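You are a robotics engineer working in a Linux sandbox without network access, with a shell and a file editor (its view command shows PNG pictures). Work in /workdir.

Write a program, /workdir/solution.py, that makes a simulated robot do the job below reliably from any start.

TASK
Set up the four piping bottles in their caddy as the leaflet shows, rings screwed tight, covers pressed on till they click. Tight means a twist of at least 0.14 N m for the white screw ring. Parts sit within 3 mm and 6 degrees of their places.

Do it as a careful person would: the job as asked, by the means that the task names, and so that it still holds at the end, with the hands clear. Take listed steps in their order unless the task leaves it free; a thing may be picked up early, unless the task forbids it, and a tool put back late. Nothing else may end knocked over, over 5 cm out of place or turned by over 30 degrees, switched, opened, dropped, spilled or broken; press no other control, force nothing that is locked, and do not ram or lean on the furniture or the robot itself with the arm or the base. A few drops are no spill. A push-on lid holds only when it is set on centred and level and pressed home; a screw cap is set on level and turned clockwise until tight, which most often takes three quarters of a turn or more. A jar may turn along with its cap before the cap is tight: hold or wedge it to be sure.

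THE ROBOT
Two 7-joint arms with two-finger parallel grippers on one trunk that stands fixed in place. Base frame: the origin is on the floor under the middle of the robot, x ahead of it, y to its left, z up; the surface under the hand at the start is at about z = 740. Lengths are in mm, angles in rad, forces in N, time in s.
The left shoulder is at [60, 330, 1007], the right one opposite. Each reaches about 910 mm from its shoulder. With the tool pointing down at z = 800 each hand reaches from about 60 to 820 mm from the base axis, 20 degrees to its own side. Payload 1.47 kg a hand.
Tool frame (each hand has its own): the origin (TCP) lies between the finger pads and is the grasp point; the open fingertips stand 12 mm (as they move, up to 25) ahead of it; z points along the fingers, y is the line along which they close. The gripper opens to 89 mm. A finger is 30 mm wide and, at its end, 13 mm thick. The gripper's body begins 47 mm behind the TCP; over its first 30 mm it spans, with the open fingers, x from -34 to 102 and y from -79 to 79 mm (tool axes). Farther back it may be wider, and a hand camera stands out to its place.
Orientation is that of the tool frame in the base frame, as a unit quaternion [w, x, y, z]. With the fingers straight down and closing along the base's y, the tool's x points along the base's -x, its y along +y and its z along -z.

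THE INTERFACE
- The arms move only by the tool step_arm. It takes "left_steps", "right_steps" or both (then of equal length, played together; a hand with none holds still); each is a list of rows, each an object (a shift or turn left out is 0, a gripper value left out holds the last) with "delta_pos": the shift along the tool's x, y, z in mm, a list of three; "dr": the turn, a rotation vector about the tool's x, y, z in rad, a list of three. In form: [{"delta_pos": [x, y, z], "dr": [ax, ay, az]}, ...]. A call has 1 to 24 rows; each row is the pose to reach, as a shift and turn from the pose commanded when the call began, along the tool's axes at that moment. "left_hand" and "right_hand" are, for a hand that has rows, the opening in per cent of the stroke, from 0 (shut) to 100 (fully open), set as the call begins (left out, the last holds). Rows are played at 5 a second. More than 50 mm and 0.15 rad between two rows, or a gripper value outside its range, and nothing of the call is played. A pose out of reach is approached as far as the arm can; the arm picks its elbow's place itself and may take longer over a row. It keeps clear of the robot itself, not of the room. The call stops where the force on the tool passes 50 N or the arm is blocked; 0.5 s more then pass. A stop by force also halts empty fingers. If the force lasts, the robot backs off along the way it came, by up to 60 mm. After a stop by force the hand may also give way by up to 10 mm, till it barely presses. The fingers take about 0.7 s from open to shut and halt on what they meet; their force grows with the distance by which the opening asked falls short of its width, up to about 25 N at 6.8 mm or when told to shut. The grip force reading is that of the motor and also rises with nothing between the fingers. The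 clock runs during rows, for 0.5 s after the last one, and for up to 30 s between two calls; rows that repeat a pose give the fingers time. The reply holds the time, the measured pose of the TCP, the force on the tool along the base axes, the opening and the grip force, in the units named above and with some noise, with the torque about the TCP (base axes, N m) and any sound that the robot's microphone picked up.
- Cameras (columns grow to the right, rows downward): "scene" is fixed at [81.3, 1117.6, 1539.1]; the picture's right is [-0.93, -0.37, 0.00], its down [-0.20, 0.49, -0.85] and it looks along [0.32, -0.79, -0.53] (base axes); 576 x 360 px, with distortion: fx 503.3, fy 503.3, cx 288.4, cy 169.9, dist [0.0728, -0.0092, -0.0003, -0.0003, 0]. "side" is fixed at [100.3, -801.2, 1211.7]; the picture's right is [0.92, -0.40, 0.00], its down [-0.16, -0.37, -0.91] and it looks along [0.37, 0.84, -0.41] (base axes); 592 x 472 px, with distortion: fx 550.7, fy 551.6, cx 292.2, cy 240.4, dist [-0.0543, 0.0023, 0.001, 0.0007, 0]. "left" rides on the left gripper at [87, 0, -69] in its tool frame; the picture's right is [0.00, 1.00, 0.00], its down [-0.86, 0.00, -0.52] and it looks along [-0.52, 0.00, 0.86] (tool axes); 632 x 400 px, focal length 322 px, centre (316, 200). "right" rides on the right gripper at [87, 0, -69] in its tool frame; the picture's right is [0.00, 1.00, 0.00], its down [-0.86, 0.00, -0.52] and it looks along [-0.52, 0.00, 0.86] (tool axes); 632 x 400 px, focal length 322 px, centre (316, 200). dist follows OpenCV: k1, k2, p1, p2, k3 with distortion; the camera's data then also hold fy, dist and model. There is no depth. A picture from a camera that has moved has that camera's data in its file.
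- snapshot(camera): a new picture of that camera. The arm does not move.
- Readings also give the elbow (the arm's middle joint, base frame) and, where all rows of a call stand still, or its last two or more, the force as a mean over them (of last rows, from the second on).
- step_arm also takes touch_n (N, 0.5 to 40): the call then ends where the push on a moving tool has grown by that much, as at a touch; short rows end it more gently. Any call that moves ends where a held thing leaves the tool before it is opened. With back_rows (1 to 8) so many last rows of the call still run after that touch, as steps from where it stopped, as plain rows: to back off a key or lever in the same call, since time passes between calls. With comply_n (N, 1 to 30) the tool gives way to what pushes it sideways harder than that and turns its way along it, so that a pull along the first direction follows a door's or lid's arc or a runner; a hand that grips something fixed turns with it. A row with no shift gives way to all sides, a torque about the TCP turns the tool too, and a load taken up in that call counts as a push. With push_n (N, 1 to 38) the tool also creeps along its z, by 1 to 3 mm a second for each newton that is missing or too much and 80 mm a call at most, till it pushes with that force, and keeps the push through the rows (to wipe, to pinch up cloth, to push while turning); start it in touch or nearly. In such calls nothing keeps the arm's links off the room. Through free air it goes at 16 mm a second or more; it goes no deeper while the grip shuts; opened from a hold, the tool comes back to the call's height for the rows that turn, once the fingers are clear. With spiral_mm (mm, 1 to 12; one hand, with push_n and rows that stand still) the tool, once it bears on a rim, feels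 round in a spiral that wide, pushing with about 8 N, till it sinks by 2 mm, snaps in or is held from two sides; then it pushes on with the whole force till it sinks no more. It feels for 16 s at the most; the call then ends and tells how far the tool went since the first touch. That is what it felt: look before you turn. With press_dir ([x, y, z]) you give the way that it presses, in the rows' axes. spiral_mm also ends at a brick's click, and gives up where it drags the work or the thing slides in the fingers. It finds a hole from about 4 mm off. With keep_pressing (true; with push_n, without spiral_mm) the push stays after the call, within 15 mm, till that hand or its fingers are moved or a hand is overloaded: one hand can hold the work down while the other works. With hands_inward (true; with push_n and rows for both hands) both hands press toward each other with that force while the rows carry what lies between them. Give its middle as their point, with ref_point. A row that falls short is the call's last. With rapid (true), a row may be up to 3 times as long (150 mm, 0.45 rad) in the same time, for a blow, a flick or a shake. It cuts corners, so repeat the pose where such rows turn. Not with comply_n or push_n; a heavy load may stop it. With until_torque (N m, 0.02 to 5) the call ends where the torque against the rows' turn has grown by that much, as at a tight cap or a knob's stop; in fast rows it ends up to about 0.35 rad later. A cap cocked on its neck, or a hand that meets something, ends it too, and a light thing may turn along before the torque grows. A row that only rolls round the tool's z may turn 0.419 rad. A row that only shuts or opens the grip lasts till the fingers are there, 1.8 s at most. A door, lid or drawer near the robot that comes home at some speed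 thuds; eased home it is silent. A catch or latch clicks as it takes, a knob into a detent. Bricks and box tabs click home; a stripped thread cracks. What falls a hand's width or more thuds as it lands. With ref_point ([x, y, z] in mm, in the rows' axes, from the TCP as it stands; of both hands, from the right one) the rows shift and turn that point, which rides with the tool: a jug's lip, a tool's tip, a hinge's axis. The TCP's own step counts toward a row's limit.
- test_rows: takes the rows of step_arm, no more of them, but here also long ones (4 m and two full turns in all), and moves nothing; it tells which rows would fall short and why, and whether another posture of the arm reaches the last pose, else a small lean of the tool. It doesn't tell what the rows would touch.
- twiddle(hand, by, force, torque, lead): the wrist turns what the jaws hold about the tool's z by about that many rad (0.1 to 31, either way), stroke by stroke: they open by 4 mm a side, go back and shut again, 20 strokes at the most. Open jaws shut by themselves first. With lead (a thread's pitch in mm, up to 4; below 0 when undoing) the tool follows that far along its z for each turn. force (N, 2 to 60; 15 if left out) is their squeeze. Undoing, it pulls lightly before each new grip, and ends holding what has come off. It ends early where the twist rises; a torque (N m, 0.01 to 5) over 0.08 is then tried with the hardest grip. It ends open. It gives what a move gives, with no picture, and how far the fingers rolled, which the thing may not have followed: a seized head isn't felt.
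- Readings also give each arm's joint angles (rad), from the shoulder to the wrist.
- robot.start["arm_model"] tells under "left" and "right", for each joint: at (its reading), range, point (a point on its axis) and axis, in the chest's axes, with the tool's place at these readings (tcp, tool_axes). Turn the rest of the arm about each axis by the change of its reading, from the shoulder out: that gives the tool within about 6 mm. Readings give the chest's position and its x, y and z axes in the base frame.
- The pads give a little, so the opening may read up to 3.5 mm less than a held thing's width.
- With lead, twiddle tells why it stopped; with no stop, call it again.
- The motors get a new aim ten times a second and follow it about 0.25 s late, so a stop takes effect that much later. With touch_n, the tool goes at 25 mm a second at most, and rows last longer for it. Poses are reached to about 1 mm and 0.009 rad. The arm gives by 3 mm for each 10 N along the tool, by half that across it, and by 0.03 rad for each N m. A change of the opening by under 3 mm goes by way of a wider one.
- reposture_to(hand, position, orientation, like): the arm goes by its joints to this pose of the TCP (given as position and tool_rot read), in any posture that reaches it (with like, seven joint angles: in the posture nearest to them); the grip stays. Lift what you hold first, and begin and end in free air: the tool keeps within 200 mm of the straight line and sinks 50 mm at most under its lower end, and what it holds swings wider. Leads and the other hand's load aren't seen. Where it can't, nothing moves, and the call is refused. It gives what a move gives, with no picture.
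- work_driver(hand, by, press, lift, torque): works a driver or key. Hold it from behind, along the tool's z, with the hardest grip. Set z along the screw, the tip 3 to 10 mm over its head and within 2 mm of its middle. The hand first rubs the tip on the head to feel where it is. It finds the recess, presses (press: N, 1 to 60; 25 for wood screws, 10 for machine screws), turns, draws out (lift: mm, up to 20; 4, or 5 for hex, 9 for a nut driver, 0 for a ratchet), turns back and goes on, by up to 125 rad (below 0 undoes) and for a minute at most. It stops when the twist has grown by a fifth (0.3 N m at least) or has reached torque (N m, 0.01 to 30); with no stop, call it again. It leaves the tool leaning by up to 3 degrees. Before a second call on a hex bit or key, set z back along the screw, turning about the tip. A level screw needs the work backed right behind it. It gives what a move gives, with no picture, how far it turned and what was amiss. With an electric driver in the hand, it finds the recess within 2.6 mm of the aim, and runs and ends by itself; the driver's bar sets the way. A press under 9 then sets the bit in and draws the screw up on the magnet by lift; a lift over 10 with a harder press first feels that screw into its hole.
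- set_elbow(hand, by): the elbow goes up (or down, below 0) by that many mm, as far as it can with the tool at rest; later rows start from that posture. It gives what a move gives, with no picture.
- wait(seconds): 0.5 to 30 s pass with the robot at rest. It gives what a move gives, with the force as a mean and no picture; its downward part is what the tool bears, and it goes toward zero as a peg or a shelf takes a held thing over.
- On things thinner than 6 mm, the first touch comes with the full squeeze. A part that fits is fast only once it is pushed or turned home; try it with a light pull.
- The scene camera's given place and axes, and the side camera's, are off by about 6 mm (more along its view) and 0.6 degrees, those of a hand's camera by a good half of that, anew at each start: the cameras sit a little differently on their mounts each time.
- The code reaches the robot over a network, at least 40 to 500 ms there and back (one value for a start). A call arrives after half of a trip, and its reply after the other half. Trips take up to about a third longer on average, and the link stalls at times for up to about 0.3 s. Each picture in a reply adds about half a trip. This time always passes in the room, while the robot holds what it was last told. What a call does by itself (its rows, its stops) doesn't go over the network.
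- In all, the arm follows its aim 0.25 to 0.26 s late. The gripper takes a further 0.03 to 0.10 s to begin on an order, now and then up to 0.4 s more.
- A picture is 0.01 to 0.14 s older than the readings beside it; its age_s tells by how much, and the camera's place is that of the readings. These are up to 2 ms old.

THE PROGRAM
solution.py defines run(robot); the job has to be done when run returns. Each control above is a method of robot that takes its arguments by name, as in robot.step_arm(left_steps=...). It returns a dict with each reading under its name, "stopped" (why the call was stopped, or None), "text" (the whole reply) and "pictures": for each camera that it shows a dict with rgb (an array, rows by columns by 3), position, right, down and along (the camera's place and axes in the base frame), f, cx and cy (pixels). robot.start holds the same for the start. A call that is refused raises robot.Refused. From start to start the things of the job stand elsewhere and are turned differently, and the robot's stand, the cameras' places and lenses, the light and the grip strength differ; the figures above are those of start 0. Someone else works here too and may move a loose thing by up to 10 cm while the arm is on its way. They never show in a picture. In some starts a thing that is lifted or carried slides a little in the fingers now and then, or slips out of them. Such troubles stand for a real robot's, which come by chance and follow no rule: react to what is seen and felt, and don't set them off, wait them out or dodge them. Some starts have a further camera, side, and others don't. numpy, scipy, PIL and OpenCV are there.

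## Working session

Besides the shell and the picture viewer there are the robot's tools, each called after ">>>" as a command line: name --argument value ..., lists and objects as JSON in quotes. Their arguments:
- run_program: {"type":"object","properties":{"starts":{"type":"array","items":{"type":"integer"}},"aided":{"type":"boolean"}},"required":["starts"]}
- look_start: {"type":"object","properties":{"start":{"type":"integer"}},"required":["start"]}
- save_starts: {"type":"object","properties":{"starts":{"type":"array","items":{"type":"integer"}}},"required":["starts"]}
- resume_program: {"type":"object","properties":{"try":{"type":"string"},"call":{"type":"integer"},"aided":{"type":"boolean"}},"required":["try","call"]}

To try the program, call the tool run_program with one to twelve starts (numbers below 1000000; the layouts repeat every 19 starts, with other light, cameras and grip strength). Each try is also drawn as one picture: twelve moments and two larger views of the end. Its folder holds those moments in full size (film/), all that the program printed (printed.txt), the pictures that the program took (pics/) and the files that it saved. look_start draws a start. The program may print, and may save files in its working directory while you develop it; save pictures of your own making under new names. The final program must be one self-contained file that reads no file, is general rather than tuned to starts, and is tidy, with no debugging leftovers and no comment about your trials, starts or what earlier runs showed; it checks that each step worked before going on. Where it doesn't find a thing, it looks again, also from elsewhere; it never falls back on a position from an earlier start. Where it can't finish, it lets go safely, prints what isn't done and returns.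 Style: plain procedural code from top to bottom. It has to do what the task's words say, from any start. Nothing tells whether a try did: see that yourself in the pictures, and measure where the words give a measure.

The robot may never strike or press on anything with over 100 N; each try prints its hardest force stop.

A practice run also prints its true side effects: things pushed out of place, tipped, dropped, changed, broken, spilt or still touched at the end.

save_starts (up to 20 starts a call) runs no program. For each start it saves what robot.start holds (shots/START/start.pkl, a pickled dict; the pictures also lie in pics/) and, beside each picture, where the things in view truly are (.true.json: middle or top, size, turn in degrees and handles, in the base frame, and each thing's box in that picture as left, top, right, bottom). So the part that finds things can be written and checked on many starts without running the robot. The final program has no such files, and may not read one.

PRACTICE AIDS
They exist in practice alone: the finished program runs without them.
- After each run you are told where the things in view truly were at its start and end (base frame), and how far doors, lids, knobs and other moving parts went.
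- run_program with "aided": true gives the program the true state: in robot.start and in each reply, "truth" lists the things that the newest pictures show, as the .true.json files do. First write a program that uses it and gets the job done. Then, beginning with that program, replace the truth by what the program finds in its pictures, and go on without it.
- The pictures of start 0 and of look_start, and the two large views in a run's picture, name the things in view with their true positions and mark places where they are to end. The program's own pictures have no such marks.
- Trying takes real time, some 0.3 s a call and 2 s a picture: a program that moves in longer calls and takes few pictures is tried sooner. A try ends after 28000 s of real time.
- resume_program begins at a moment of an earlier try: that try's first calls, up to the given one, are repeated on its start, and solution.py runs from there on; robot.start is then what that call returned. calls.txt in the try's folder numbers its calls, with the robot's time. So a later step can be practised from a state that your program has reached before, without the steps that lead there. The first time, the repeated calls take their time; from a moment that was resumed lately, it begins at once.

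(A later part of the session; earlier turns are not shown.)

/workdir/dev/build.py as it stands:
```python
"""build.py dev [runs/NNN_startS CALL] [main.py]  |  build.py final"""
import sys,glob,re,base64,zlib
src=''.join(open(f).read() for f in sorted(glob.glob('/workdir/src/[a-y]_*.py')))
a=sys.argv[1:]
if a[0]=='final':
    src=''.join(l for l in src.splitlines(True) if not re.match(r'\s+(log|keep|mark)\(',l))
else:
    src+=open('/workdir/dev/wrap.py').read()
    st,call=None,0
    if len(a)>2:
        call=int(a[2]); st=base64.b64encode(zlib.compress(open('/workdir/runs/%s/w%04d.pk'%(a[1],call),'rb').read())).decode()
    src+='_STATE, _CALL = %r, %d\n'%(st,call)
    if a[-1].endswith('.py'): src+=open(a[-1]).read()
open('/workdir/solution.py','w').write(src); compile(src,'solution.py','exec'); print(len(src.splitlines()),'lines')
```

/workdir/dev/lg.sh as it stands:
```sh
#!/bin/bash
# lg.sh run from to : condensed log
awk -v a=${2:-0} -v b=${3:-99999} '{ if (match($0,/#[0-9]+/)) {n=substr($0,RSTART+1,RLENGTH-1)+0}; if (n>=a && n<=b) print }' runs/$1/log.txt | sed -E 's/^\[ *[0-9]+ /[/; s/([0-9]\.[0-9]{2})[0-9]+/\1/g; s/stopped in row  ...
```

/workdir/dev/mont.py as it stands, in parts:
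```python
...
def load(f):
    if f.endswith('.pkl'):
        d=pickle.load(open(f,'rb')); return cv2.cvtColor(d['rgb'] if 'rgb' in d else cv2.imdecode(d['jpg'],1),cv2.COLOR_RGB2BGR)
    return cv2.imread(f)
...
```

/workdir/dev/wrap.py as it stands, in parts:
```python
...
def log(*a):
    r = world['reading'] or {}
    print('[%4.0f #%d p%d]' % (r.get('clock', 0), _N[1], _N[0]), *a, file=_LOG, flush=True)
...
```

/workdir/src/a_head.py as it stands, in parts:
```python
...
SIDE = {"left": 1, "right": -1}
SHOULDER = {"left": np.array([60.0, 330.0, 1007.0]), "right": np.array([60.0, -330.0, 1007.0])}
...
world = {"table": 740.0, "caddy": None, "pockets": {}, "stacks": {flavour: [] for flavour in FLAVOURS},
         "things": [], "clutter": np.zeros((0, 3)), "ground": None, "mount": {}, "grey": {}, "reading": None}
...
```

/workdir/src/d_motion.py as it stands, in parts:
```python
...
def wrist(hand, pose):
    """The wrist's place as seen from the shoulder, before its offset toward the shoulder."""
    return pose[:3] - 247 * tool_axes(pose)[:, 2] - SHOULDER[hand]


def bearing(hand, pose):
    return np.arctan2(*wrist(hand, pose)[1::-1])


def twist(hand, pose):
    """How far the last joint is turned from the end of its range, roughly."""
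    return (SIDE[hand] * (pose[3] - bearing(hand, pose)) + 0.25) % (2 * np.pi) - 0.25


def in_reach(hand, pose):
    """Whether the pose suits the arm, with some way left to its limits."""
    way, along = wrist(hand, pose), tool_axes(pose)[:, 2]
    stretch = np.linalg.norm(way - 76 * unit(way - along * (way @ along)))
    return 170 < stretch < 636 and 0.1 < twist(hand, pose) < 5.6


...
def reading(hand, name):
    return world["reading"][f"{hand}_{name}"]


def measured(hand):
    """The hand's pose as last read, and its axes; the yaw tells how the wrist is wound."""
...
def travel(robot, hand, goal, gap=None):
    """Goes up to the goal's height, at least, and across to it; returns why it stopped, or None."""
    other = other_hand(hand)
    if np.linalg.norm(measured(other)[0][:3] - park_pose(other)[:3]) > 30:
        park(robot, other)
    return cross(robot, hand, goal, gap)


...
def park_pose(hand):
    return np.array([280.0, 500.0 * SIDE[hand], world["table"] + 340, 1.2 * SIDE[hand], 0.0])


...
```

```bash
cd /workdir; for r in 57 58 60 62 63 65 66 69 70 71; do echo "== $r"; grep "=====" runs/017_start$r/log.txt | sed -E 's/\[ *([0-9]+) #([0-9]+) p[0-9]+\] ===== /#\2:/; s/ real.*//; s/(bot)tle|(noz)zle|(cov)er|(tig)hten/\1\2\3\4/; s/ (to|ch|ra|pi)[a-z]+/-\1/' | tr '\n' ' '; echo; done
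```

```text
== 57
#72:bot-pi #101:bot-ra #131:bot-ch #176:bot-to #208:noz-pi #353:noz-pi #487:noz-pi #625:noz-pi #765:noz-pi #777:noz-pi #808:noz-ra #845:noz-ch #879:noz-to #910:noz-to #938:ring-pi #966:tig-pi #982:ring-ra #1094:ring-ra #1121:tig-ra #1135:ring-ch #1163:tig-ch #1178:ring-to #1218:tig-to #1231:cov-pi #1367:cov-pi #1505:cov-pi #1643:cov-pi #1776:cov-pi #1914:cov-pi #2047:end 
== 58
#85:bot-pi #113:bot-ra #143:bot-ch #199:bot-to #232:noz-pi #394:noz-pi #421:noz-ra #433:noz-ra #461:noz-ch #494:noz-to #522:noz-to #554:ring-pi #583:tig-pi #595:ring-ra #629:tig-ra #643:ring-ch #687:tig-ch #700:ring-to #733:tig-to #748:cov-pi #768:cov-pi #856:cov-pi #886:cov-pi #915:cov-ra #948:press-ra #959:cov-ch #988:cov-to #1019:end 
== 60
#75:bot-to #155:bot-to #187:bot-ch #225:bot-ra #254:bot-pi #286:noz-to #315:noz-ch #347:noz-ra #379:noz-pi #413:noz-pi #444:noz-pi #475:ring-to #504:tig-to #519:ring-ch #547:tig-ch #561:ring-ra #574:ring-ra #604:tig-ra #617:ring-pi #654:tig-pi #666:cov-to #696:cov-ch #725:cov-ra #756:press-ra #770:cov-pi #807:press-pi #819:end 
== 62
#73:bot-to #92:bot-to #121:bot-ch #154:bot-ra #187:bot-pi #225:noz-to #254:noz-ch #284:noz-ra #295:noz-ra #326:noz-pi #360:ring-to #386:tig-to #399:ring-ch #426:tig-ch #441:ring-ra #468:tig-ra #485:ring-pi #517:tig-pi #533:cov-to #564:cov-ch #595:cov-ra #625:press-ra #638:cov-pi #670:end 
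== 63
#73:bot-pi #104:bot-ra #135:bot-ch #166:bot-to #205:noz-pi #235:noz-ra #262:noz-ch #294:noz-to #314:noz-to #328:noz-to #347:noz-to #398:noz-to #428:noz-to #461:ring-pi #491:tig-pi #506:ring-ra #535:tig-ra #547:ring-ch #576:tig-ch #590:ring-to #617:tig-to #629:cov-pi #657:cov-ra #689:cov-ch #716:cov-to #746:end 
== 65
#72:bot-to #110:bot-ch #144:bot-ra #179:bot-pi #220:noz-to #251:noz-ch #283:noz-ra #301:noz-ra #332:noz-ra #350:noz-ra #375:noz-ra #389:noz-ra #407:end 
== 66
#73:bot-to #103:bot-ch #135:bot-ra #163:bot-pi #191:noz-to #222:noz-ch #251:noz-ra #278:noz-pi #310:ring-to #413:ring-to #449:tig-to #461:ring-ch #492:tig-ch #505:ring-ra #533:tig-ra #547:ring-pi #589:tig-pi #602:cov-to #621:cov-to #658:cov-to #688:cov-to #720:press-to #729:cov-ch #764:cov-ra #795:cov-pi #828:press-pi #838:end 
== 69
#72:bot-to #101:bot-ch #135:bot-ra #177:bot-pi #207:noz-to #238:noz-ch #250:noz-ch #285:noz-ra #315:noz-ra #351:noz-pi #384:ring-to #414:tig-to #425:ring-ch #455:tig-ch #469:ring-ra #499:tig-ra #511:ring-pi #548:tig-pi #560:cov-to #589:press-to #598:cov-ch #631:cov-ra #660:cov-pi #743:cov-pi #772:cov-pi #811:end 
== 70
#72:bot-to #102:bot-ch #137:bot-ra #171:bot-pi #202:noz-to #214:noz-to #248:noz-ch #282:noz-ra #311:noz-pi #343:noz-pi #374:noz-pi #401:ring-to #444:tig-to #457:ring-ch #486:tig-ch #499:ring-ra #527:tig-ra #545:ring-pi #576:tig-pi #592:cov-to #621:press-to #634:cov-ch #666:press-ch #676:cov-ra #709:cov-pi #744:end 
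== 71
#73:bot-to #101:bot-ch #134:bot-ra #175:bot-pi #196:bot-pi #231:noz-to #265:noz-ch #346:noz-ch #426:noz-ch #507:noz-ch #535:noz-ra #564:noz-pi #595:noz-pi #623:ring-to #653:tig-to #666:ring-ch #695:tig-ch #711:ring-ra #747:tig-ra #760:ring-pi #770:ring-pi #780:ring-pi #790:ring-pi #800:ring-pi #810:ring-pi #828:end 
```

```bash
cd /workdir; grep -h -i "force on the tool\|blocked\|passed 50\|thud" runs/017_start{60,71}/moves.txt | grep -v touch_n | cut -c1-260; W=200 dev/lg.sh 017_start71 640 830 | head -90
```

```text
#196 p61 [  412] step_arm left [389.5 117.6 983.8] F [-1.7, -3.9, 0.3] gap 0.0 {} ['heard: thud', 'stopped in row 8 (left hand): the held thing left the tool; the comman']
#779 p176 [ 1843] step_arm left [ 222.9 -113.1  976.2] F [1.0, 0.6, -0.3] gap 57.2 {'left_hand': 64.67941507311586} ['left hand out of reach, approached as far as the arm can: row 17 (row ', 'stops so far: 1, the hardest at 72 N', 'stopped in row 18 (right han
#799 p182 [ 1889] step_arm left [ 223.9 -170.   958.9] F [2.4, -0.6, -0.7] gap 41.2 {'left_hand': 46.68166479190101} ['stops so far: 2, the hardest at 72 N', 'stopped in row 19 (right hand): the force on the tool passed its limit']
#809 p185 [ 1912] step_arm left [ 220.2 -185.1  968. ] F [2.5, 3.8, 3.4] gap 47.1 {'left_hand': 53.430821147356575} ['stops so far: 3, the hardest at 72 N', 'stopped in row 21 (left hand): the force on the tool passed its limit ']
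#812 p185 [ 1919] step_arm right [ 146.  -231.8  929.8] F [0.6, -0.4, -0.1] gap 88.4 {} ['stops so far: 4, the hardest at 72 N', 'stopped in row 1 (right hand): the arm was blocked (arm near the robot']
[#641 p147] closed 33.2 27.5 [-0.2 0.2 -0.2] [0.4, 0.0, -0.1]
[#645 p148] seat bottle [0.6 0.8 0. ] 0.48
[#646 p148] lower right left -0.5 None [-0.2, 1.2, 0.3]
[#647 p149] grip 0.51 [-1.3 -0.3 28.9] was [-0.5 -0. 28.8] axis [ -1.8 0.2 -100. ] was [ 0.5 0.2 -100. ]
[#647 p149] seat bottle [ 0.3 -0. 0. ] 0.46
[#650 p149] lower right left 4.6 TOUCH [0.0, 0.8, 0.3]
[#653 p150] seated ring [ 0. -0. -1.2] 0.43
[#653 p150] ===== tighten toffee real 1602 cpu 85
[#656 p151] seat bottle [-1.9 0.3 -0. ] 0.57
[#660 p151] lower left left -0.6 None [0.1, 0.0, 0.5]
[#662 p151] twiddle [clock: 1310.0, fingers rolled: 19.19, strokes: 7] [ 0.5 0.2 -6.5]
[#663 p151] twiddle [clock: 1366.0, fingers rolled: 9.93, strokes: 6, stopped: the twist at the wrist rose to the torque asked for] [ 0. 0.6 -6.8]
[#666 p152] height ring [ 0. -0.1 91.8] 0.42
[#666 p152] ===== ring chocolate real 1812 cpu 85
[#673 p155] round [341.4 -97.9 748.3] [rU0.55(247,-144,749), rU0.59(342,-98,749)]
[#673 p155] plan (left, array([341.9, -97.5, 768.5, -0. , 0. ]), 57.5, 33.5, False, room 23.1)
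[#677 p155] lower left left -0.2 None [0.1, 0.1, 0.2]
[#678 p156] hover rU0.59(342,-98,749) shift [ 0.2 -0. 0.1] match 0.52
[#679 p156] lower left left 1.4 None [-0.5, -0.4, -0.2]
[#682 p156] closed 33.2 27.9 [-0.1 0.4 0.1] [-0.6, 0.1, -0.3]
[#686 p157] seat bottle [-0.4 0.8 -0. ] 0.49
[#687 p157] lower left left 0.5 None [0.1, 0.3, 0.7]
[#688 p158] grip 0.49 [-0.8 -0.2 29.6] was [-0.2 0. 29. ] axis [ -2.1 -0.2 -100. ] was [ 0.2 -0.4 -100. ]
[#688 p158] seat bottle [ 0.1 0.2 -0. ] 0.50
[#692 p158] lower left left 4.6 TOUCH [0.1, -0.9, 0.9]
[#695 p159] seated ring [ 0.1 -0.1 -0.9] 0.50
[#695 p159] ===== tighten chocolate real 1882 cpu 89
[#698 p160] seat bottle [-1.4 0.5 0. ] 0.53
[#705 p160] lower left left 0.5 None [-0.2, 0.4, 0.3]
[#707 p160] twiddle [clock: 1518.1, fingers rolled: 19.19, strokes: 7] [ 1.7 -0.1 -4.1]
[#708 p160] twiddle [clock: 1573.6, fingers rolled: 9.49, strokes: 6, stopped: the twist at the wrist rose to the torque asked for] [ 1.7 -0.1 -6.2]
[#711 p161] height ring [ 0.2 -0. 91.1] 0.32
[#711 p161] ===== ring raspberry real 2097 cpu 89
[#719 p164] round [ 247.4 -143.9 749. ] [rU0.68(205,-228,750), rU0.67(248,-143,750)]
[#719 p164] plan (right, array([ 247.7, -143.2, 769.4, 330. , 0. ]), 57.5, 33.5, False, room 27.8)
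[#724 p164] lower right left 1.6 None [0.0, -0.1, -0.7]
[#725 p165] hover rU0.67(248,-143,750) shift [ 0.3 -0.5 -0. ] match 0.57
[#727 p165] lower right left -0.8 None [0.2, 0.2, -0.1]
[#731 p165] closed 33.1 27.7 [-0.2 -0.6 0.1] [0.6, -0.7, 0.5]
[#735 p166] seat bottle [-0.1 -0.1 -0. ] 0.62
[#736 p166] lower right left 0.5 None [0.1, -0.4, -0.7]
[#737 p167] grip 0.55 [-1.5 0. 30.7] was [-0. -0.1 29.1] axis [ -2.1 0.8 -100. ] was [ 0.6 0.7 -100. ]
[#737 p167] seat bottle [ 0.2 0.2 -0. ] 0.61
[#744 p167] lower right left 4.8 TOUCH [1.7, -0.2, 0.1]
[#747 p168] seated ring [-0. -0. -1.3] 0.35
[#747 p168] ===== tighten raspberry real 2193 cpu 92
[#750 p169] seat bottle [-1.8 1. 0. ] 0.57
[#754 p169] lower left left -0.6 None [-0.7, -0.2, 0.9]
[#756 p169] twiddle [clock: 1738.5, fingers rolled: 19.02, strokes: 7] [ 1.4 0.1 -4.2]
[#757 p169] twiddle [clock: 1794.3, fingers rolled: 9.91, strokes: 6, stopped: the twist at the wrist rose to the torque asked for] [ 1.9 -1.1 -6.4]
[#760 p170] height ring [ 0.1 0.1 91.8] 0.32
[#760 p170] ===== ring pistachio real 2402 cpu 93
[#767 p173] round [ 204.9 -228.5 749.8] [rU0.64(205,-229,749)]
[#767 p173] plan (left, array([ 204.8, -228.6, 768.7, 0. , 0. ]), 57.5, 33.5, False, room 25.9)
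[#770 p173] lower left left 167.2 TOUCH [-0.2, 0.8, -1.2]
[#770 p173] ===== ring pistachio real 2426 cpu 95
[#777 p176] round [ 204.8 -228.6 748.9] [rU0.64(205,-229,749)]
[#777 p176] plan (left, array([ 204.6, -228.5, 768.4, 30. , 0. ]), 57.5, 33.5, False, room 14.9)
[#780 p176] lower left left 171.3 TOUCH [-0.3, 0.9, 0.7]
[#780 p176] ===== ring pistachio real 2449 cpu 97
[#787 p179] round [ 204.6 -228.5 748.6] [rU0.62(205,-229,748)]
[#787 p179] plan (left, array([ 206.6, -229.7, 768.1, 330. , 8.6]), 57.5, 33.5, False, room 8.9)
[#790 p179] lower left left 160.8 TOUCH [0.2, 0.0, -0.5]
[#790 p179] ===== ring pistachio real 2474 cpu 99
[#797 p182] round [ 204.6 -228.6 748.4] [rU0.64(205,-229,748)]
[#797 p182] plan (left, array([ 206.8, -224.7, 768.9, 60. , 17.2]), 41.5, 33.5, False, room 7.0)
[#800 p182] lower left left 148.7 TOUCH [-0.1, -0.6, 1.1]
[#800 p182] ===== ring pistachio real 2500 cpu 101
[#807 p185] round [ 204.6 -228.6 748.4] [rU0.64(205,-228,749)]
[#807 p185] plan (left, array([ 206.8, -232.3, 769.2, 300. , 17.2]), 47.5, 33.5, False, room 4.6)
[#810 p185] lower left left 156.7 TOUCH [-0.5, 1.5, 0.2]
[#810 p185] ===== ring pistachio real 2527 cpu 104
[#818 p188] round [ 204.6 -228.5 748.7] [rU0.64(205,-229,748)]
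[#818 p188] plan (left, array([ 204.6, -228.6, 768. , 0. , 0. ]), 57.5, 33.5, False, room 25.6)
[#828 p188] lower left left 169.7 the pose wasnt reached [-1.9, 10.2, 4.1]
[#828 p188] ===== end real 2566 cpu 107
[#828 p188] Traceback (most recent call last):
 File "solution.py", line 1529, in run
 (_MAIN or _run)(robot)
 ~~~~~~~~~~~~~~~^^^^^^^
 File "solution.py", line 1466, in run
 undone = do_job(robot)
 File "solution.py", line 1455, in do_job
 set_up(robot, kind, flavour)
 ~~~~~~^^^^^^^^^^^^^^^^^^^^^^
 File "solution.py", line 1348, in set_up
 mark(kind, flavour)
 ~~~~^^^^^^^^^^^^^^^
 File "solution.py", line 1508, in mark
 mark(end); raise SystemError(watchdog)
```

```bash
cd /workdir; awk '{n=substr($1,2)+0; if(n>=764&&n<=813) print}' runs/017_start71/moves.txt | cut -c1-230 | sed -E 's/step_arm //; s/\{.left_hand.: [0-9.]+\}//; s/\{\}//' | head -24; grep "stops so far" runs/017_start60/moves.txt | head -3 | cut -c1-300;  grep -c . runs/017_start60/moves.txt
```

```text
#764 p171 [ 1809] right [ 222.5 -227.3  940.2] F [-0.5, -0.1, -0.2] gap 88.4 {'right_hand': 100.0} []
#766 p172 [ 1812] right [ 147.9 -228.   940.8] F [0.1, 0.2, 0.7] gap 88.4 {'right_hand': 100.0} ['right hand out of reach, approached as far as the arm can: row 5 (row ']
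#768 p173 [ 1815] right [ 148.4 -229.3  940.9] F [-1.0, -0.7, -0.5] gap 88.4  ['right hand out of reach, approached as far as the arm can: row 1 (row ']
#769 p173 [ 1820] left [ 216.2 -141.5  972.2] F [0.5, -0.4, -0.8] gap 57.2  ['left hand out of reach, approached as far as the arm can: row 17 (row ']
#770 p173 [ 1822] left [ 216.3 -142.3  971.7] F [-0.2, 0.8, -1.2] gap 57.2 {'touch_n': 4.0} ['stopped in row 2 (left hand): the force on the tool changed by as much']
#771 p173 [ 1827] left [ 276.7  500.6 1082.4] F [-0.5, 0.0, -0.4] gap 57.2  []
#772 p173 [ 1829] right [ 194.1 -211.6  939.8] F [-0.8, -1.4, -0.1] gap 88.4 {'right_hand': 100.0} []
#774 p174 [ 1833] right [ 223.4 -228.3  940.2] F [-0.1, -0.9, 0.7] gap 88.4 {'right_hand': 100.0} []
#776 p175 [ 1835] right [ 149.6 -223.4  939.8] F [-0.5, -0.5, -0.2] gap 88.4 {'right_hand': 100.0} ['right hand out of reach, approached as far as the arm can: row 5 (row ']
#778 p176 [ 1839] right [ 150.2 -224.6  941.3] F [-0.2, -0.8, 0.2] gap 88.4  ['right hand out of reach, approached as far as the arm can: row 1 (row ']
#779 p176 [ 1843] left [ 222.9 -113.1  976.2] F [1.0, 0.6, -0.3] gap 57.2  ['left hand out of reach, approached as far as the arm can: row 17 (row ', 'stops so far: 1, the hardest at 72 N',
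#780 p176 [ 1844] left [ 224.8 -111.4  975.6] F [-0.3, 0.9, 0.7] gap 57.2 {'touch_n': 4.0} ['stops so far: 1, the hardest at 72 N', 'stopped in row 2 (left hand): the force on the tool changed by as much']
#781 p176 [ 1848] left [ 278.4  499.7 1083.1] F [0.3, 0.1, -0.1] gap 57.2  ['stops so far: 1, the hardest at 72 N']
#782 p176 [ 1851] right [ 194.1 -213.5  939.1] F [0.6, -0.6, 0.2] gap 88.4 {'right_hand': 100.0} ['stops so far: 1, the hardest at 72 N']
#784 p177 [ 1855] right [ 222.8 -225.3  940.4] F [-0.3, -0.2, 0.1] gap 88.4 {'right_hand': 100.0} ['stops so far: 1, the hardest at 72 N']
#786 p178 [ 1857] right [ 147.  -221.9  939.1] F [-0.7, 0.1, 0.2] gap 88.4 {'right_hand': 100.0} ['right hand out of reach, approached as far as the arm can: row 6 (row ', 'stops so far: 1, the hardest at 72 N']
#788 p179 [ 1861] right [ 147.2 -221.8  939.3] F [0.8, -0.4, 0.3] gap 88.4  ['right hand out of reach, approached as far as the arm can: row 1 (row ', 'stops so far: 1, the hardest at 72 N']
#789 p179 [ 1865] left [ 217.2 -177.7  966. ] F [2.7, 17.6, 2.9] gap 57.2  ['left hand out of reach, approached as far as the arm can: row 18 (row ', 'stops so far: 1, the hardest at 72 N']
#790 p179 [ 1867] left [ 218.  -179.7  966.9] F [0.2, 0.0, -0.5] gap 57.2 {'touch_n': 4.0} ['stops so far: 1, the hardest at 72 N', 'stopped in row 1 (left hand): the force on the tool changed by as much']
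#791 p179 [ 1872] left [ 278.4  500.9 1086.6] F [0.0, -0.2, -0.4] gap 57.2  ['stops so far: 1, the hardest at 72 N']
#792 p179 [ 1874] right [ 193.6 -211.5  940.3] F [1.0, -0.6, 0.2] gap 88.4 {'right_hand': 100.0} ['stops so far: 1, the hardest at 72 N']
#794 p180 [ 1878] right [ 222.4 -228.4  939.1] F [-0.2, 0.5, -0.8] gap 88.4 {'right_hand': 100.0} ['stops so far: 1, the hardest at 72 N']
#796 p181 [ 1880] right [ 147.9 -221.6  940.8] F [0.4, -0.8, 0.2] gap 88.4 {'right_hand': 100.0} ['right hand out of reach, approached as far as the arm can: row 6 (row ', 'stops so far: 1, the hardest at 72 N']
#798 p182 [ 1884] right [ 147.9 -221.7  940.5] F [-0.5, 0.4, 0.6] gap 88.4  ['right hand out of reach, approached as far as the arm can: row 1 (row ', 'stops so far: 1, the hardest at 72 N']
#767 p193 [ 1888] step_arm left [571.9  91.1 917.6] F [-1.1, 0.9, 3.6] gap 0.0 {'touch_n': 35} ['stops so far: 1, the hardest at 51 N', 'stopped in row 16 (left hand): the force on the tool passed its limit ']
#768 p193 [ 1890] step_arm left [572.1  91.5 965.6] F [-0.7, 0.0, 0.1] gap 0.0 {} ['stops so far: 1, the hardest at 51 N']
#769 p193 [ 1892] step_arm left [572.2  91.6 965.5] F [0.2, -0.1, -0.7] gap 44.7 {'left_hand': 50.0} ['stops so far: 1, the hardest at 51 N']
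610
```

View /workdir/runs/017_start71/film.png

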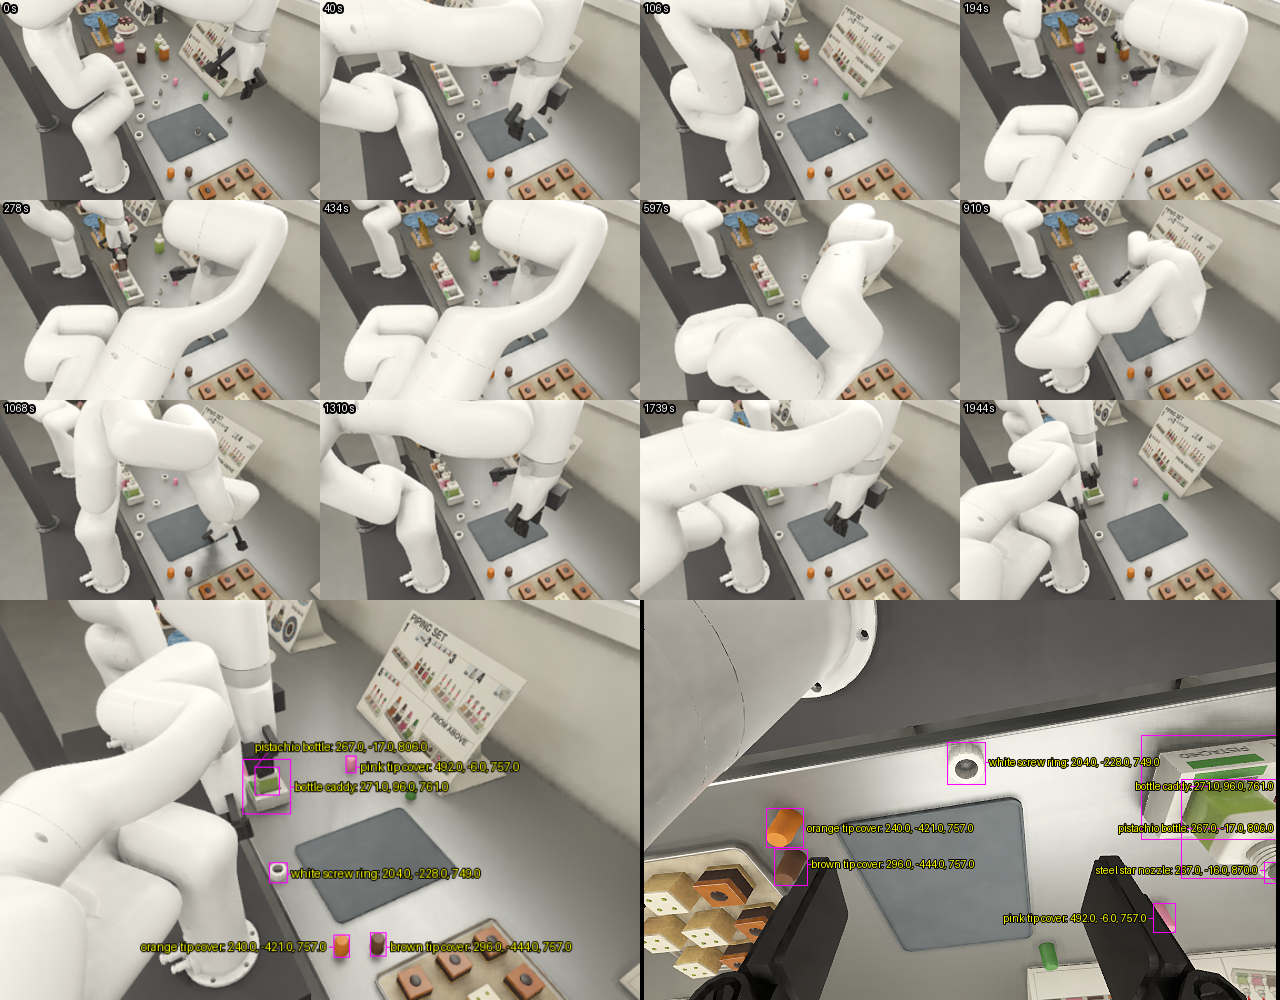

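```bash
cd /workdir; W=150 dev/lg.sh 017_start57 208 360 | head -48; echo; W=150 dev/lg.sh 017_start57 765 810 | grep -v lower | head -20
```

```text
[#208 p64] seated bottle [-0.2 -0.3 0. ] 0.62
[#208 p64] ===== nozzle pistachio real 617 cpu 49
[#216 p67] round [566.9 21.4 755.1] [rU0.65(486,-18,749), rU0.58(569,-77,748), nU0.49(567,22,754)]
[#216 p67] plan (right, array([566.6, 21.7, 768.5, 330. , 0. ]), 43.5, 19.5, False, room 30.0)
[#220 p67] lower right left -0.3 None [0.4, -0.1, -0.2]
[#221 p68] hover nU0.49(567,22,754) shift [ 1. -0.6 0. ] match 0.52
[#223 p68] lower right left -1.0 None [0.3, 0.2, 0.2]
[#231 p68] closed 18.6 24.8 [-0.5 0.7 0.1] [0.1, -0.2, -0.4]
[#235 p69] seat bottle [0. 0. 0.] None
[#243 p69] lower right left 29.4 the pose wasnt reached [0.2, 0.3, -1.0]
[#244 p70] grip 0.52 [ 0.2 -0.5 29.6] was [-0.7 -0. 30.1] axis [ 2.6 0.4 -100. ] was [ -0.2 0.1 -100. ]
[#244 p70] seat bottle [0. 0. 0.] None
[#258 p70] lower right left 73.6 the pose wasnt reached [0.5, 0.0, -0.9]
[#261 p71] seat bottle [0. 0. 0.] None
[#269 p71] lower right left 25.9 the pose wasnt reached [-1.4, -0.8, 1.1]
[#270 p72] grip 0.51 [ 0.1 -0.8 29.2] was [ 0.2 -0.5 29.6] axis [ 3.4 0.6 -99.9] was [ 2.6 0.4 -100. ]
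[#270 p72] seat bottle [0. 0. 0.] None
[#284 p72] lower right left 68.5 the pose wasnt reached [0.0, 0.7, -0.4]
[#288 p73] seat bottle [0. 0. 0.] None
[#296 p73] lower right left 22.2 the pose wasnt reached [-0.5, -0.6, 0.3]
[#297 p74] grip 0.51 [ 0. -0.3 29.4] was [ 0.1 -0.8 29.2] axis [ 2.8 0.6 -100. ] was [ 3.4 0.6 -99.9]
[#297 p74] seat bottle [0. 0. 0.] None
[#311 p74] lower right left 67.1 the pose wasnt reached [0.0, 0.0, -0.1]
[#314 p75] seat bottle [0. 0. 0.] None
[#322 p75] lower right left 26.0 the pose wasnt reached [0.3, -0.5, -0.6]
[#323 p76] grip 0.52 [ 0.3 -0.6 29.5] was [ 0. -0.3 29.4] axis [ 2.6 0.7 -100. ] was [ 2.8 0.6 -100. ]
[#323 p76] seat bottle [-1.2 0.8 0. ] None
[#337 p76] lower right left 70.2 the pose wasnt reached [-0.1, 0.3, -0.5]
[#339 p77] grip 0.52 [ 0.4 -0.5 29.4] was [ 0.3 -0.6 29.5] axis [ 2.9 0.7 -100. ] was [ 2.6 0.7 -100. ]
[#340 p77] put down [576.2 100.6 773.4 5.5 1.6] right hand would fall short: row 1, 2, 3, 4, 5, 6, 7, 8, 9, 10 (row 1: joint 1 at its end (1 is at the
[#341 p77] put down [576.2 75.5 773.4 3.8 1.6] right hand would fall short: row 1, 2, 3, 4, 5, 6, 7, 8, 9, 10 (row 1: joint 1 at its end (1 is at the 
[#342 p77] put down [576.2 50.5 773.4 2. 1.6] right hand would fall short: row 1, 2, 3, 4, 5, 6, 7, 8, 9 (row 1: joint 1 at its end (1 is at the shoul
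[#343 p77] put down [576.2 25.4 773.4 0.2 1.6] False
[#347 p77] lower right left 1.1 None [0.7, 0.0, -0.1]
[#348 p77] lower right left 7.2 TOUCH [1.5, -0.4, 0.2]
[#353 p77] ===== nozzle pistachio real 891 cpu 54
[#360 p80] round [576. 25.2 755.9] [rU0.67(486,-18,748), rU0.58(569,-77,748), nU0.48(576,26,755)]
[#360 p80] plan (right, array([575.5, 25.8, 768.7, 330. , 0. ]), 43.5, 19.5, False, room 30.0)

[#765 p116] ===== nozzle pistachio real 1681 cpu 70
[#772 p119] round [575.8 24.4 755.9] [rU0.67(486,-18,749), rU0.58(569,-77,748), nU0.48(575,25,755)]
[#772 p119] plan (right, array([575.3, 24.6, 769. , 330. , 0. ]), 43.5, 19.5, False, room 30.0)
[#777 p120] hover nU0.48(575,25,755) shift [-1.5 0.3 -0. ] match 0.00
[#777 p120] ===== nozzle pistachio real 1718 cpu 72
[#784 p123] round [325.3 -17. 755.5] [rU0.60(362,-95,749), nU0.50(325,-18,754)]
[#784 p123] plan (right, array([325.2, -17.6, 768.2, 0. , 0. ]), 43.5, 19.5, False, room 17.6)
[#789 p124] hover nU0.50(325,-18,754) shift [ 0.9 -0. 0.1] match 0.47
[#793 p124] closed 18.9 25.0 [-0.2 -0.6 1. ] [1.0, -0.2, 0.4]
[#797 p125] seat bottle [-0.7 -0.3 -0. ] 0.53
[#799 p126] grip 0.57 [ 0.2 -0.6 30.2] was [-0.4 -0. 30.8] axis [ 0. 0.2 -100. ] was [ 0.6 0.2 -100. ]
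[#799 p126] seat bottle [ 0.2 -0.1 -0. ] 0.53
[#808 p127] seated nozzle [-0. 0.2 -1.9] 0.63
[#808 p127] ===== nozzle raspberry real 1792 cpu 75
```

```bash
cd /workdir; for r in 57 58 60 62 63 65 66 69 70 71; do echo "== $r: $(grep -c 'out of reach' runs/017_start$r/moves.txt) reach, $(grep -c 'blocked' runs/017_start$r/moves.txt) blocked, $(grep -c 'held thing left' runs/017_start$r/moves.txt) left, $(grep -c 'thud' runs/017_start$r/moves.txt) thud"; done; grep -h 'held thing left\|thud' runs/017_start*/moves.txt | cut -c1-150; head -c 600 runs/017_start57/calls.txt
```

```text
== 57: 1036 reach, 0 blocked, 0 left, 0 thud
== 58: 125 reach, 0 blocked, 1 left, 1 thud
== 60: 11 reach, 0 blocked, 0 left, 0 thud
== 62: 2 reach, 0 blocked, 1 left, 1 thud
== 63: 1 reach, 0 blocked, 0 left, 0 thud
== 65: 0 reach, 0 blocked, 3 left, 0 thud
== 66: 55 reach, 0 blocked, 1 left, 0 thud
== 69: 1 reach, 0 blocked, 0 left, 0 thud
== 70: 1 reach, 0 blocked, 0 left, 0 thud
== 71: 131 reach, 1 blocked, 1 left, 1 thud
#768 p164 [ 1684] step_arm right [503.8 168.2 958.7] F [-1.7, 2.0, -2.2] gap 0.1 {} ['heard: thud, thud', 'stopped in row 19 (right hand): the held th
#92 p38 [  202] step_arm right [ 545.8 -109.8  984.4] F [-1.1, 0.2, 0.5] gap 0.0 {} ['heard: thud', 'stopped in row 8 (right hand): the held thing lef
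#330 p86 [  724] step_arm right [ 605.9 -451.8  772.6] F [-0.1, -0.5, 0.1] gap 0.2 {'right_hand': 0.0} ['stopped in row 3 (right hand): the held thing
#348 p90 [  772] step_arm left [ 400.4 -173.1  780.2] F [0.5, -0.7, 0.6] gap 0.0 {'left_hand': 0.0} ['stopped in row 5 (left hand): the held thing lef
#407 p102 [  913] step_arm right [ 589.6 -459.3  780.8] F [0.2, 0.7, 1.0] gap 0.1 {} ['stopped in row 1 (right hand): the held thing left the tool; th
#621 p145 [ 1492] step_arm right [591.1   6.1 945.9] F [0.7, 0.6, 1.4] gap 0.3 {} ['stopped in row 9 (right hand): the held thing left the tool; the c
#196 p61 [  412] step_arm left [389.5 117.6 983.8] F [-1.7, -3.9, 0.3] gap 0.0 {} ['heard: thud', 'stopped in row 8 (left hand): the held thing left t
1 3.1 s step_arm
2 6.1 s step_arm
3 6.6 s snapshot
4 9.2 s step_arm
5 9.6 s snapshot
6 11.8 s step_arm
7 12.3 s snapshot
8 14.4 s step_arm
9 14.9 s snapshot
10 17.2 s step_arm
11 17.7 s snapshot
12 19.8 s step_arm
13 20.2 s snapshot
14 22.3 s step_arm
15 22.8 s snapshot
16 24.8 s step_arm
17 25.2 s snapshot
18 27.9 s step_arm
19 28.3 s snapshot
20 30.6 s step_arm
21 31.0 s snapshot
22 33.1 s step_arm
23 33.6 s snapshot
24 35.6 s step_arm
25 36.0 s snapshot
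26 40.2 s step_arm
27 44.4 s step_arm
28 44.9 s snapshot
29 47.0 s step_arm
30 47.5 s snapshot
31 49.6 s step_arm
32 50.1 s snapshot
33 52.
```

```bash
cd /workdir; python3 - <<'EOF'
import pickle,glob,numpy as np
np.set_printoptions(precision=2,suppress=True,linewidth=200)
s=pickle.load(open(sorted(glob.glob('shots/*/start.pkl'))[0],'rb'))
for h in ('left','right'):
    m=s['arm_model'][h]
    print(h,{k:v for k,v in m.items() if k not in('joints',)} if isinstance(m,dict) else m)
    if 'joints' in m:
        for j in m['joints']: print('  ',j)
for r,ps in (('57',(67,68,69,70,71,125,126)),('71',(171,172,173))):
  for p in ps:
    d=pickle.load(open(glob.glob('runs/017_start%s/s%03d_*.pkl'%(r,p))[0],'rb')); h=d['cam']; rd=d['read']
    print(r,p,h,np.array(rd[h+'_position']),np.array(rd[h+'_joint angles']),np.array(rd[h+'_elbow']))
EOF
grep "put down" runs/017_start57/log.txt | head -1 | cut -c1-400
```

```text
left {'at': [1.21039, -0.61052, -0.71576, 2.22477, -0.39043, 1.41494, -2.4864], 'range': [[-3.05433, 3.05433], [-2.02458, 2.05949], [-3.05433, 3.05433], [-0.05236, 3.15905], [-3.05433, 3.05433], [-1.65806, 3.10669], [-3.05433, 3.05433]], 'point': [[60.0, 330.0, 0.0], [60.0, 330.0, 0.0], [0.8, 487.2, 240.1], [44.5, 468.9, 262.8], [339.5, 279.4, 280.4], [339.5, 279.4, 280.4], [399.8, 233.1, 183.4]], 'axis': [[0.0, 0.0, -1.0], [0.9358, 0.3527, 0.0], [0.2022, -0.5364, -0.8194], [0.5166, 0.7692, -0.3761], [-0.7833, 0.6019, 0.1552], [0.6093, 0.793, -0.0001], [0.0, 0.0001, 1.0]], 'slides': [False, False, False, False, False, False, False], 'tcp': [399.8, 233.1, 33.6], 'tool_axes': [[-1.0, 0.0, 0.0], [0.0, 1.0, -0.0001], [0.0, -0.0001, -1.0]]}
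right {'at': [1.14179, -0.28571, -0.61366, 1.98322, -0.16546, 1.39644, -2.56494], 'range': [[-3.05433, 3.05433], [-2.02458, 2.05949], [-3.05433, 3.05433], [-0.05236, 3.15905], [-3.05433, 3.05433], [-1.65806, 3.10669], [-3.05433, 3.05433]], 'point': [[60.0, -330.0, 0.0], [60.0, -330.0, 0.0], [25.7, -405.1, 281.1], [70.3, -380.2, 293.2], [371.1, -199.8, 309.0], [371.1, -199.8, 309.0], [434.9, -158.4, 212.0]], 'axis': [[0.0, 0.0, 1.0], [-0.9094, 0.4159, 0.0], [-0.1172, -0.2563, 0.9595], [-0.5137, 0.8425, 0.1623], [0.8256, 0.5368, -0.1736], [-0.5451, 0.8384, 0.0], [0.0, 0.0, -1.0]], 'slides': [False, False, False, False, False, False, False], 'tcp': [434.9, -158.4, 62.2], 'tool_axes': [[-1.0, 0.0001, 0.0], [0.0001, 1.0, 0.0], [0.0, 0.0, -1.0]]}
57 67 left [498.   36.6 939. ] [ 2.4  -0.69 -1.55  2.05 -0.98  1.07 -2.11] [ 231.7  416.3 1233.9]
57 68 right [565.8  20.2 818.3] [ 2.93 -1.67 -1.31  1.47 -1.7   1.82 -1.39] [ 359.1 -341.6  991. ]
57 69 right [535.1  63.6 959.9] [ 3.06 -1.11 -1.59  1.28 -1.13  1.68 -1.5 ] [ 327.2 -300.3 1135.4]
57 70 right [522.1  73.7 956.7] [ 3.06 -1.13 -1.57  1.32 -1.14  1.67 -1.49] [ 330.2 -300.1 1132.9]
57 71 right [516.8  76.7 954. ] [ 3.06 -1.13 -1.57  1.33 -1.13  1.66 -1.48] [ 329.2 -298.8 1134. ]
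57 125 right [405.7 225.9 958.6] [ 1.4   0.8  -0.71  1.06  0.49  1.44 -2.33] [ 132.8 -102.7 1185.9]
57 126 right [408.8 220.6 928.5] [ 1.42  0.79 -0.7   1.16  0.49  1.35 -2.35] [ 128.6 -103.5 1183.9]
71 171 right [ 196.7 -211.1  939.9] [ 0.67 -1.16  0.04  2.91  0.03  1.38 -1.47] [-133.1 -481.3 1172.8]
71 172 right [ 222.5 -227.3  940.2] [ 0.95 -0.94 -0.4   2.77 -0.2   1.44 -2.43] [ -43.2 -510.5 1222.2]
71 173 right [ 147.9 -228.   940.8] [ 0.98 -1.52  0.05  3.   -0.05  1.6  -2.08] [-103.2 -567.  1072.1]
[ 648 #340 p77] put down [576.2 100.6 773.4   5.5   1.6] right hand would fall short: row 1, 2, 3, 4, 5, 6, 7, 8, 9, 10 (row 1: joint 1 at its end (1 is at the shoulder); short by 10.0 mm and 0.052 rad; another posture of the arm reaches the last pose)
```

```bash
cd /workdir; for r in 57 58 60 62 63 66 69 70 71; do echo "== $r"; grep 'out of reach' runs/017_start$r/moves.txt | awk '{n=substr($1,2)+0; if (n>last+6) print; last=n}' | sed -E 's/step_arm //; s/F \[.*row ([0-9]+) .*/row \1/; s/ +/ /g' | head -5 | tr '\n' ';'; echo; done
```

```text
== 57
#55 p26 [ 98] right [424.3 117.1 939.8] row 9;#234 p68 [ 524] right [535.1 63.6 959.9] row 2;#345 p77 [ 655] right [480.2 92.7 960.4] row 1;#372 p81 [ 726] right [550.9 54.6 964.4] row 2;#510 p94 [ 931] right [542.7 62.6 957.2] row 2;
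== 58
#51 p24 [ 63] right [456.5 105.2 941.7] row 17;#118 p42 [ 189] right [598.5 -9.2 938.6] row 11;#253 p72 [ 431] right [525.9 81.3 958.8] row 11;#522 p115 [ 782] right [582.9 134.5 958.5] row 9;
== 60
#51 p24 [ 63] right [526.3 75.2 941.9] row 15;#100 p40 [ 184] left [578.8 10.8 984.2] row 4;#112 p45 [ 206] left [579.5 12.5 984. ] row 4;#124 p50 [ 228] left [578.8 11.4 985.6] row 4;#139 p56 [ 257] left [580.3 12.5 984.8] row 4;
== 62
#130 p48 [ 282] left [686.4 52.8 984.2] row 13;
== 63
#512 p130 [ 1133] right [ 164.9 -233.3 940.1] row 6;
== 66
#333 p94 [ 602] right [418.6 111.4 961. ] row 21;#404 p103 [ 651] right [416.7 115.2 946.9] row 1;
== 69
#315 p90 [ 637] right [566.9 179.1 957.6] row 10;
== 70
#55 p26 [ 71] right [440.7 103.5 939.3] row 10;
== 71
#288 p83 [ 602] right [273.7 132.9 955.6] row 2;#367 p96 [ 721] right [272.8 132.6 958.7] row 1;#448 p109 [ 842] right [274.5 131.2 946.9] row 4;#718 p163 [ 1599] right [ 178.3 -279.8 938.5] row 15;#766 p172 [ 1812] right [ 147.9 -228. 940.8] row 5;
```

```bash
cd /workdir; cat > /tmp/t21.py <<'EOF'
import pickle,glob,numpy as np,cv2
img=np.full((1000,1200,3),255,np.uint8)
for i,r in enumerate('57 58 60 62 63 65 66 69 70 71'.split()):
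    rows=[]
    for f in sorted(glob.glob('runs/017_start%s/s*_*.pkl'%r)):
        d=pickle.load(open(f,'rb')); rd=d['read']
        rows.append([rd['left_joint angles'],rd['right_joint angles']])
    rows=np.array(rows)
    for h in (0,1):
        x0=600*h; y0=100*i+50
        cv2.line(img,(x0,y0),(x0+590,y0),(200,200,200),1); cv2.line(img,(x0,y0+50),(x0+590,y0+50),(0,0,0),1)
        cv2.putText(img,r+'LR'[h],(x0+520,y0),0,0.5,(0,0,0),1)
        for j,c in ((0,(0,0,255)),(1,(0,160,0)),(2,(255,0,0))):
            cv2.polylines(img,[np.column_stack([x0+2*np.arange(len(rows)),y0-16*rows[:,h,j]]).astype(np.int32)],False,c,1)
cv2.imwrite('/tmp/m1.png',img)
EOF
python3 /tmp/t21.py
```

```text
(no output)
```

View /tmp/m1.png

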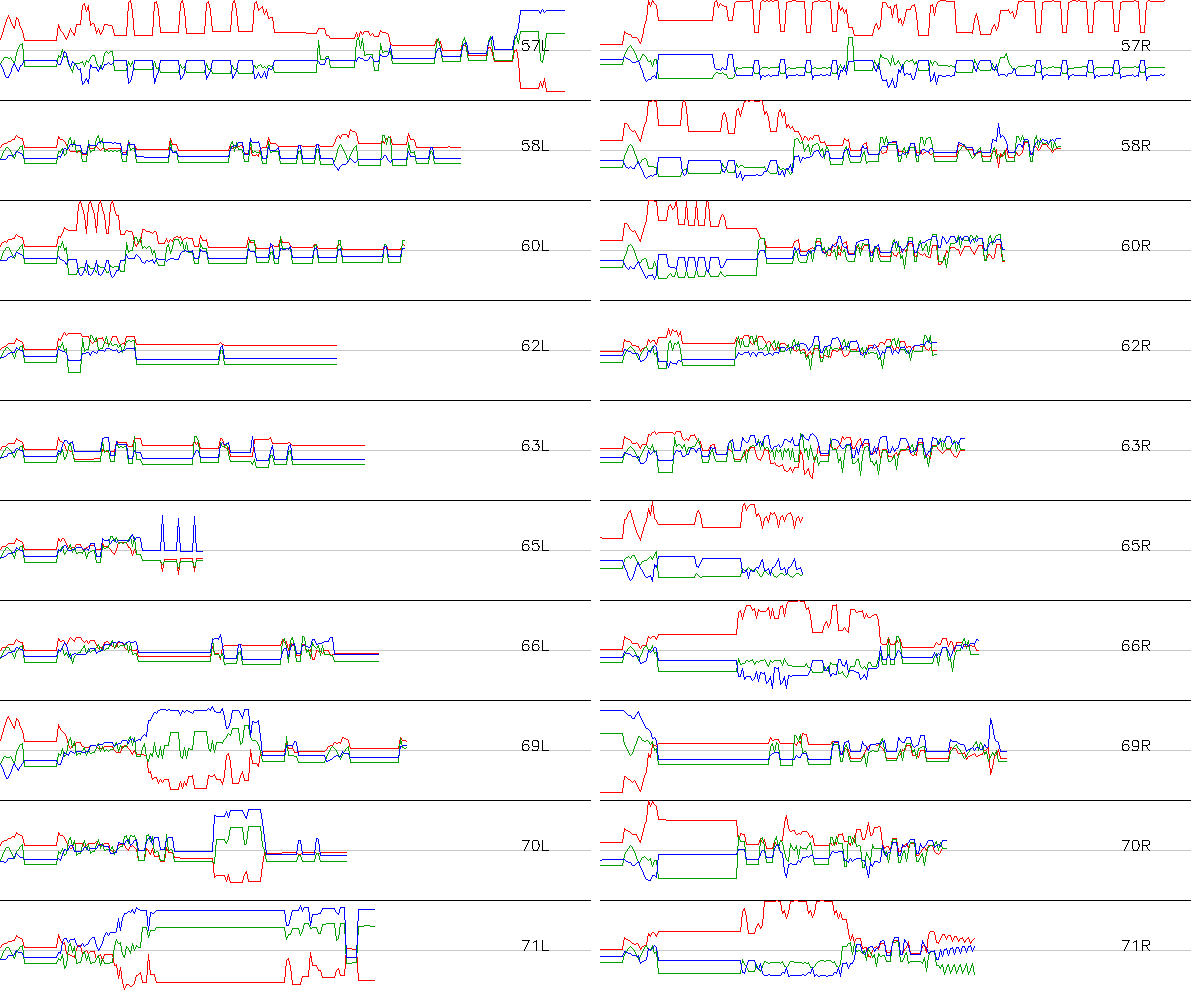

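```bash
cd /workdir; cat > dev/main_post.py <<'EOF'
def straighten(robot, hand, lim=0.5):
    joints = reading(hand, "joint angles")
    if abs(joints[2]) > lim:
        pose = measured(hand)[0]; t = world["reading"]["clock"]; t0 = _tm.time()
        like = [-SIDE[hand] * bearing(hand, pose), 0, 0, joints[3], 0, joints[5], twist(hand, pose) - 2.9]
        try:
            world["reading"] = robot.reposture_to(hand=hand, position=reading(hand, "position"), orientation=reading(hand, "tool_rot"), like=[float(x) for x in like])
            log('  rep', hand, np.round(joints, 2).tolist(), '->', np.round(reading(hand, "joint angles"), 2).tolist(), 'dt %.1f real %.1f' % (world["reading"]["clock"] - t, _tm.time() - t0), measured(hand)[0][:3] - pose[:3], world["reading"]["stopped"])
        except robot.Refused as e:
            log('  refused', hand, np.round(joints, 2).tolist(), str(e)[:300])
def _MAIN(robot):
    world["reading"] = robot.start
    for h in SIDE: straighten(robot, h)
    rng = np.random.default_rng(int(abs(reading("left", "position")[0]) * 10))
    for hand in ("right", "left"):
        n = 0
        while n < 30:
            pose = np.array([rng.uniform(220, 680), rng.uniform(-550, 250) * -SIDE[hand], 985, rng.uniform(-3, 3), rng.choice([0, 0, 0, .3, -.3])])
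            if not in_reach(hand, pose) or np.hypot(*(pose[:3] - SHOULDER[hand])[:2]) < 180 or np.hypot(*wrist(hand, pose)[:2]) < 180: continue
            n += 1
            if n % 6 == 0: pose = park_pose(hand)
            s = travel(robot, hand, pose)
            log('trav', hand, pose * [1, 1, 1, 57, 57], 'J3 %.2f' % reading(hand, "joint angles")[2], 'miss %.0f' % np.linalg.norm(measured(hand)[0][:3] - pose[:3]), s)
            straighten(robot, hand)
EOF
python3 dev/build.py dev dev/main_post.py
```

```text
1558 lines
```

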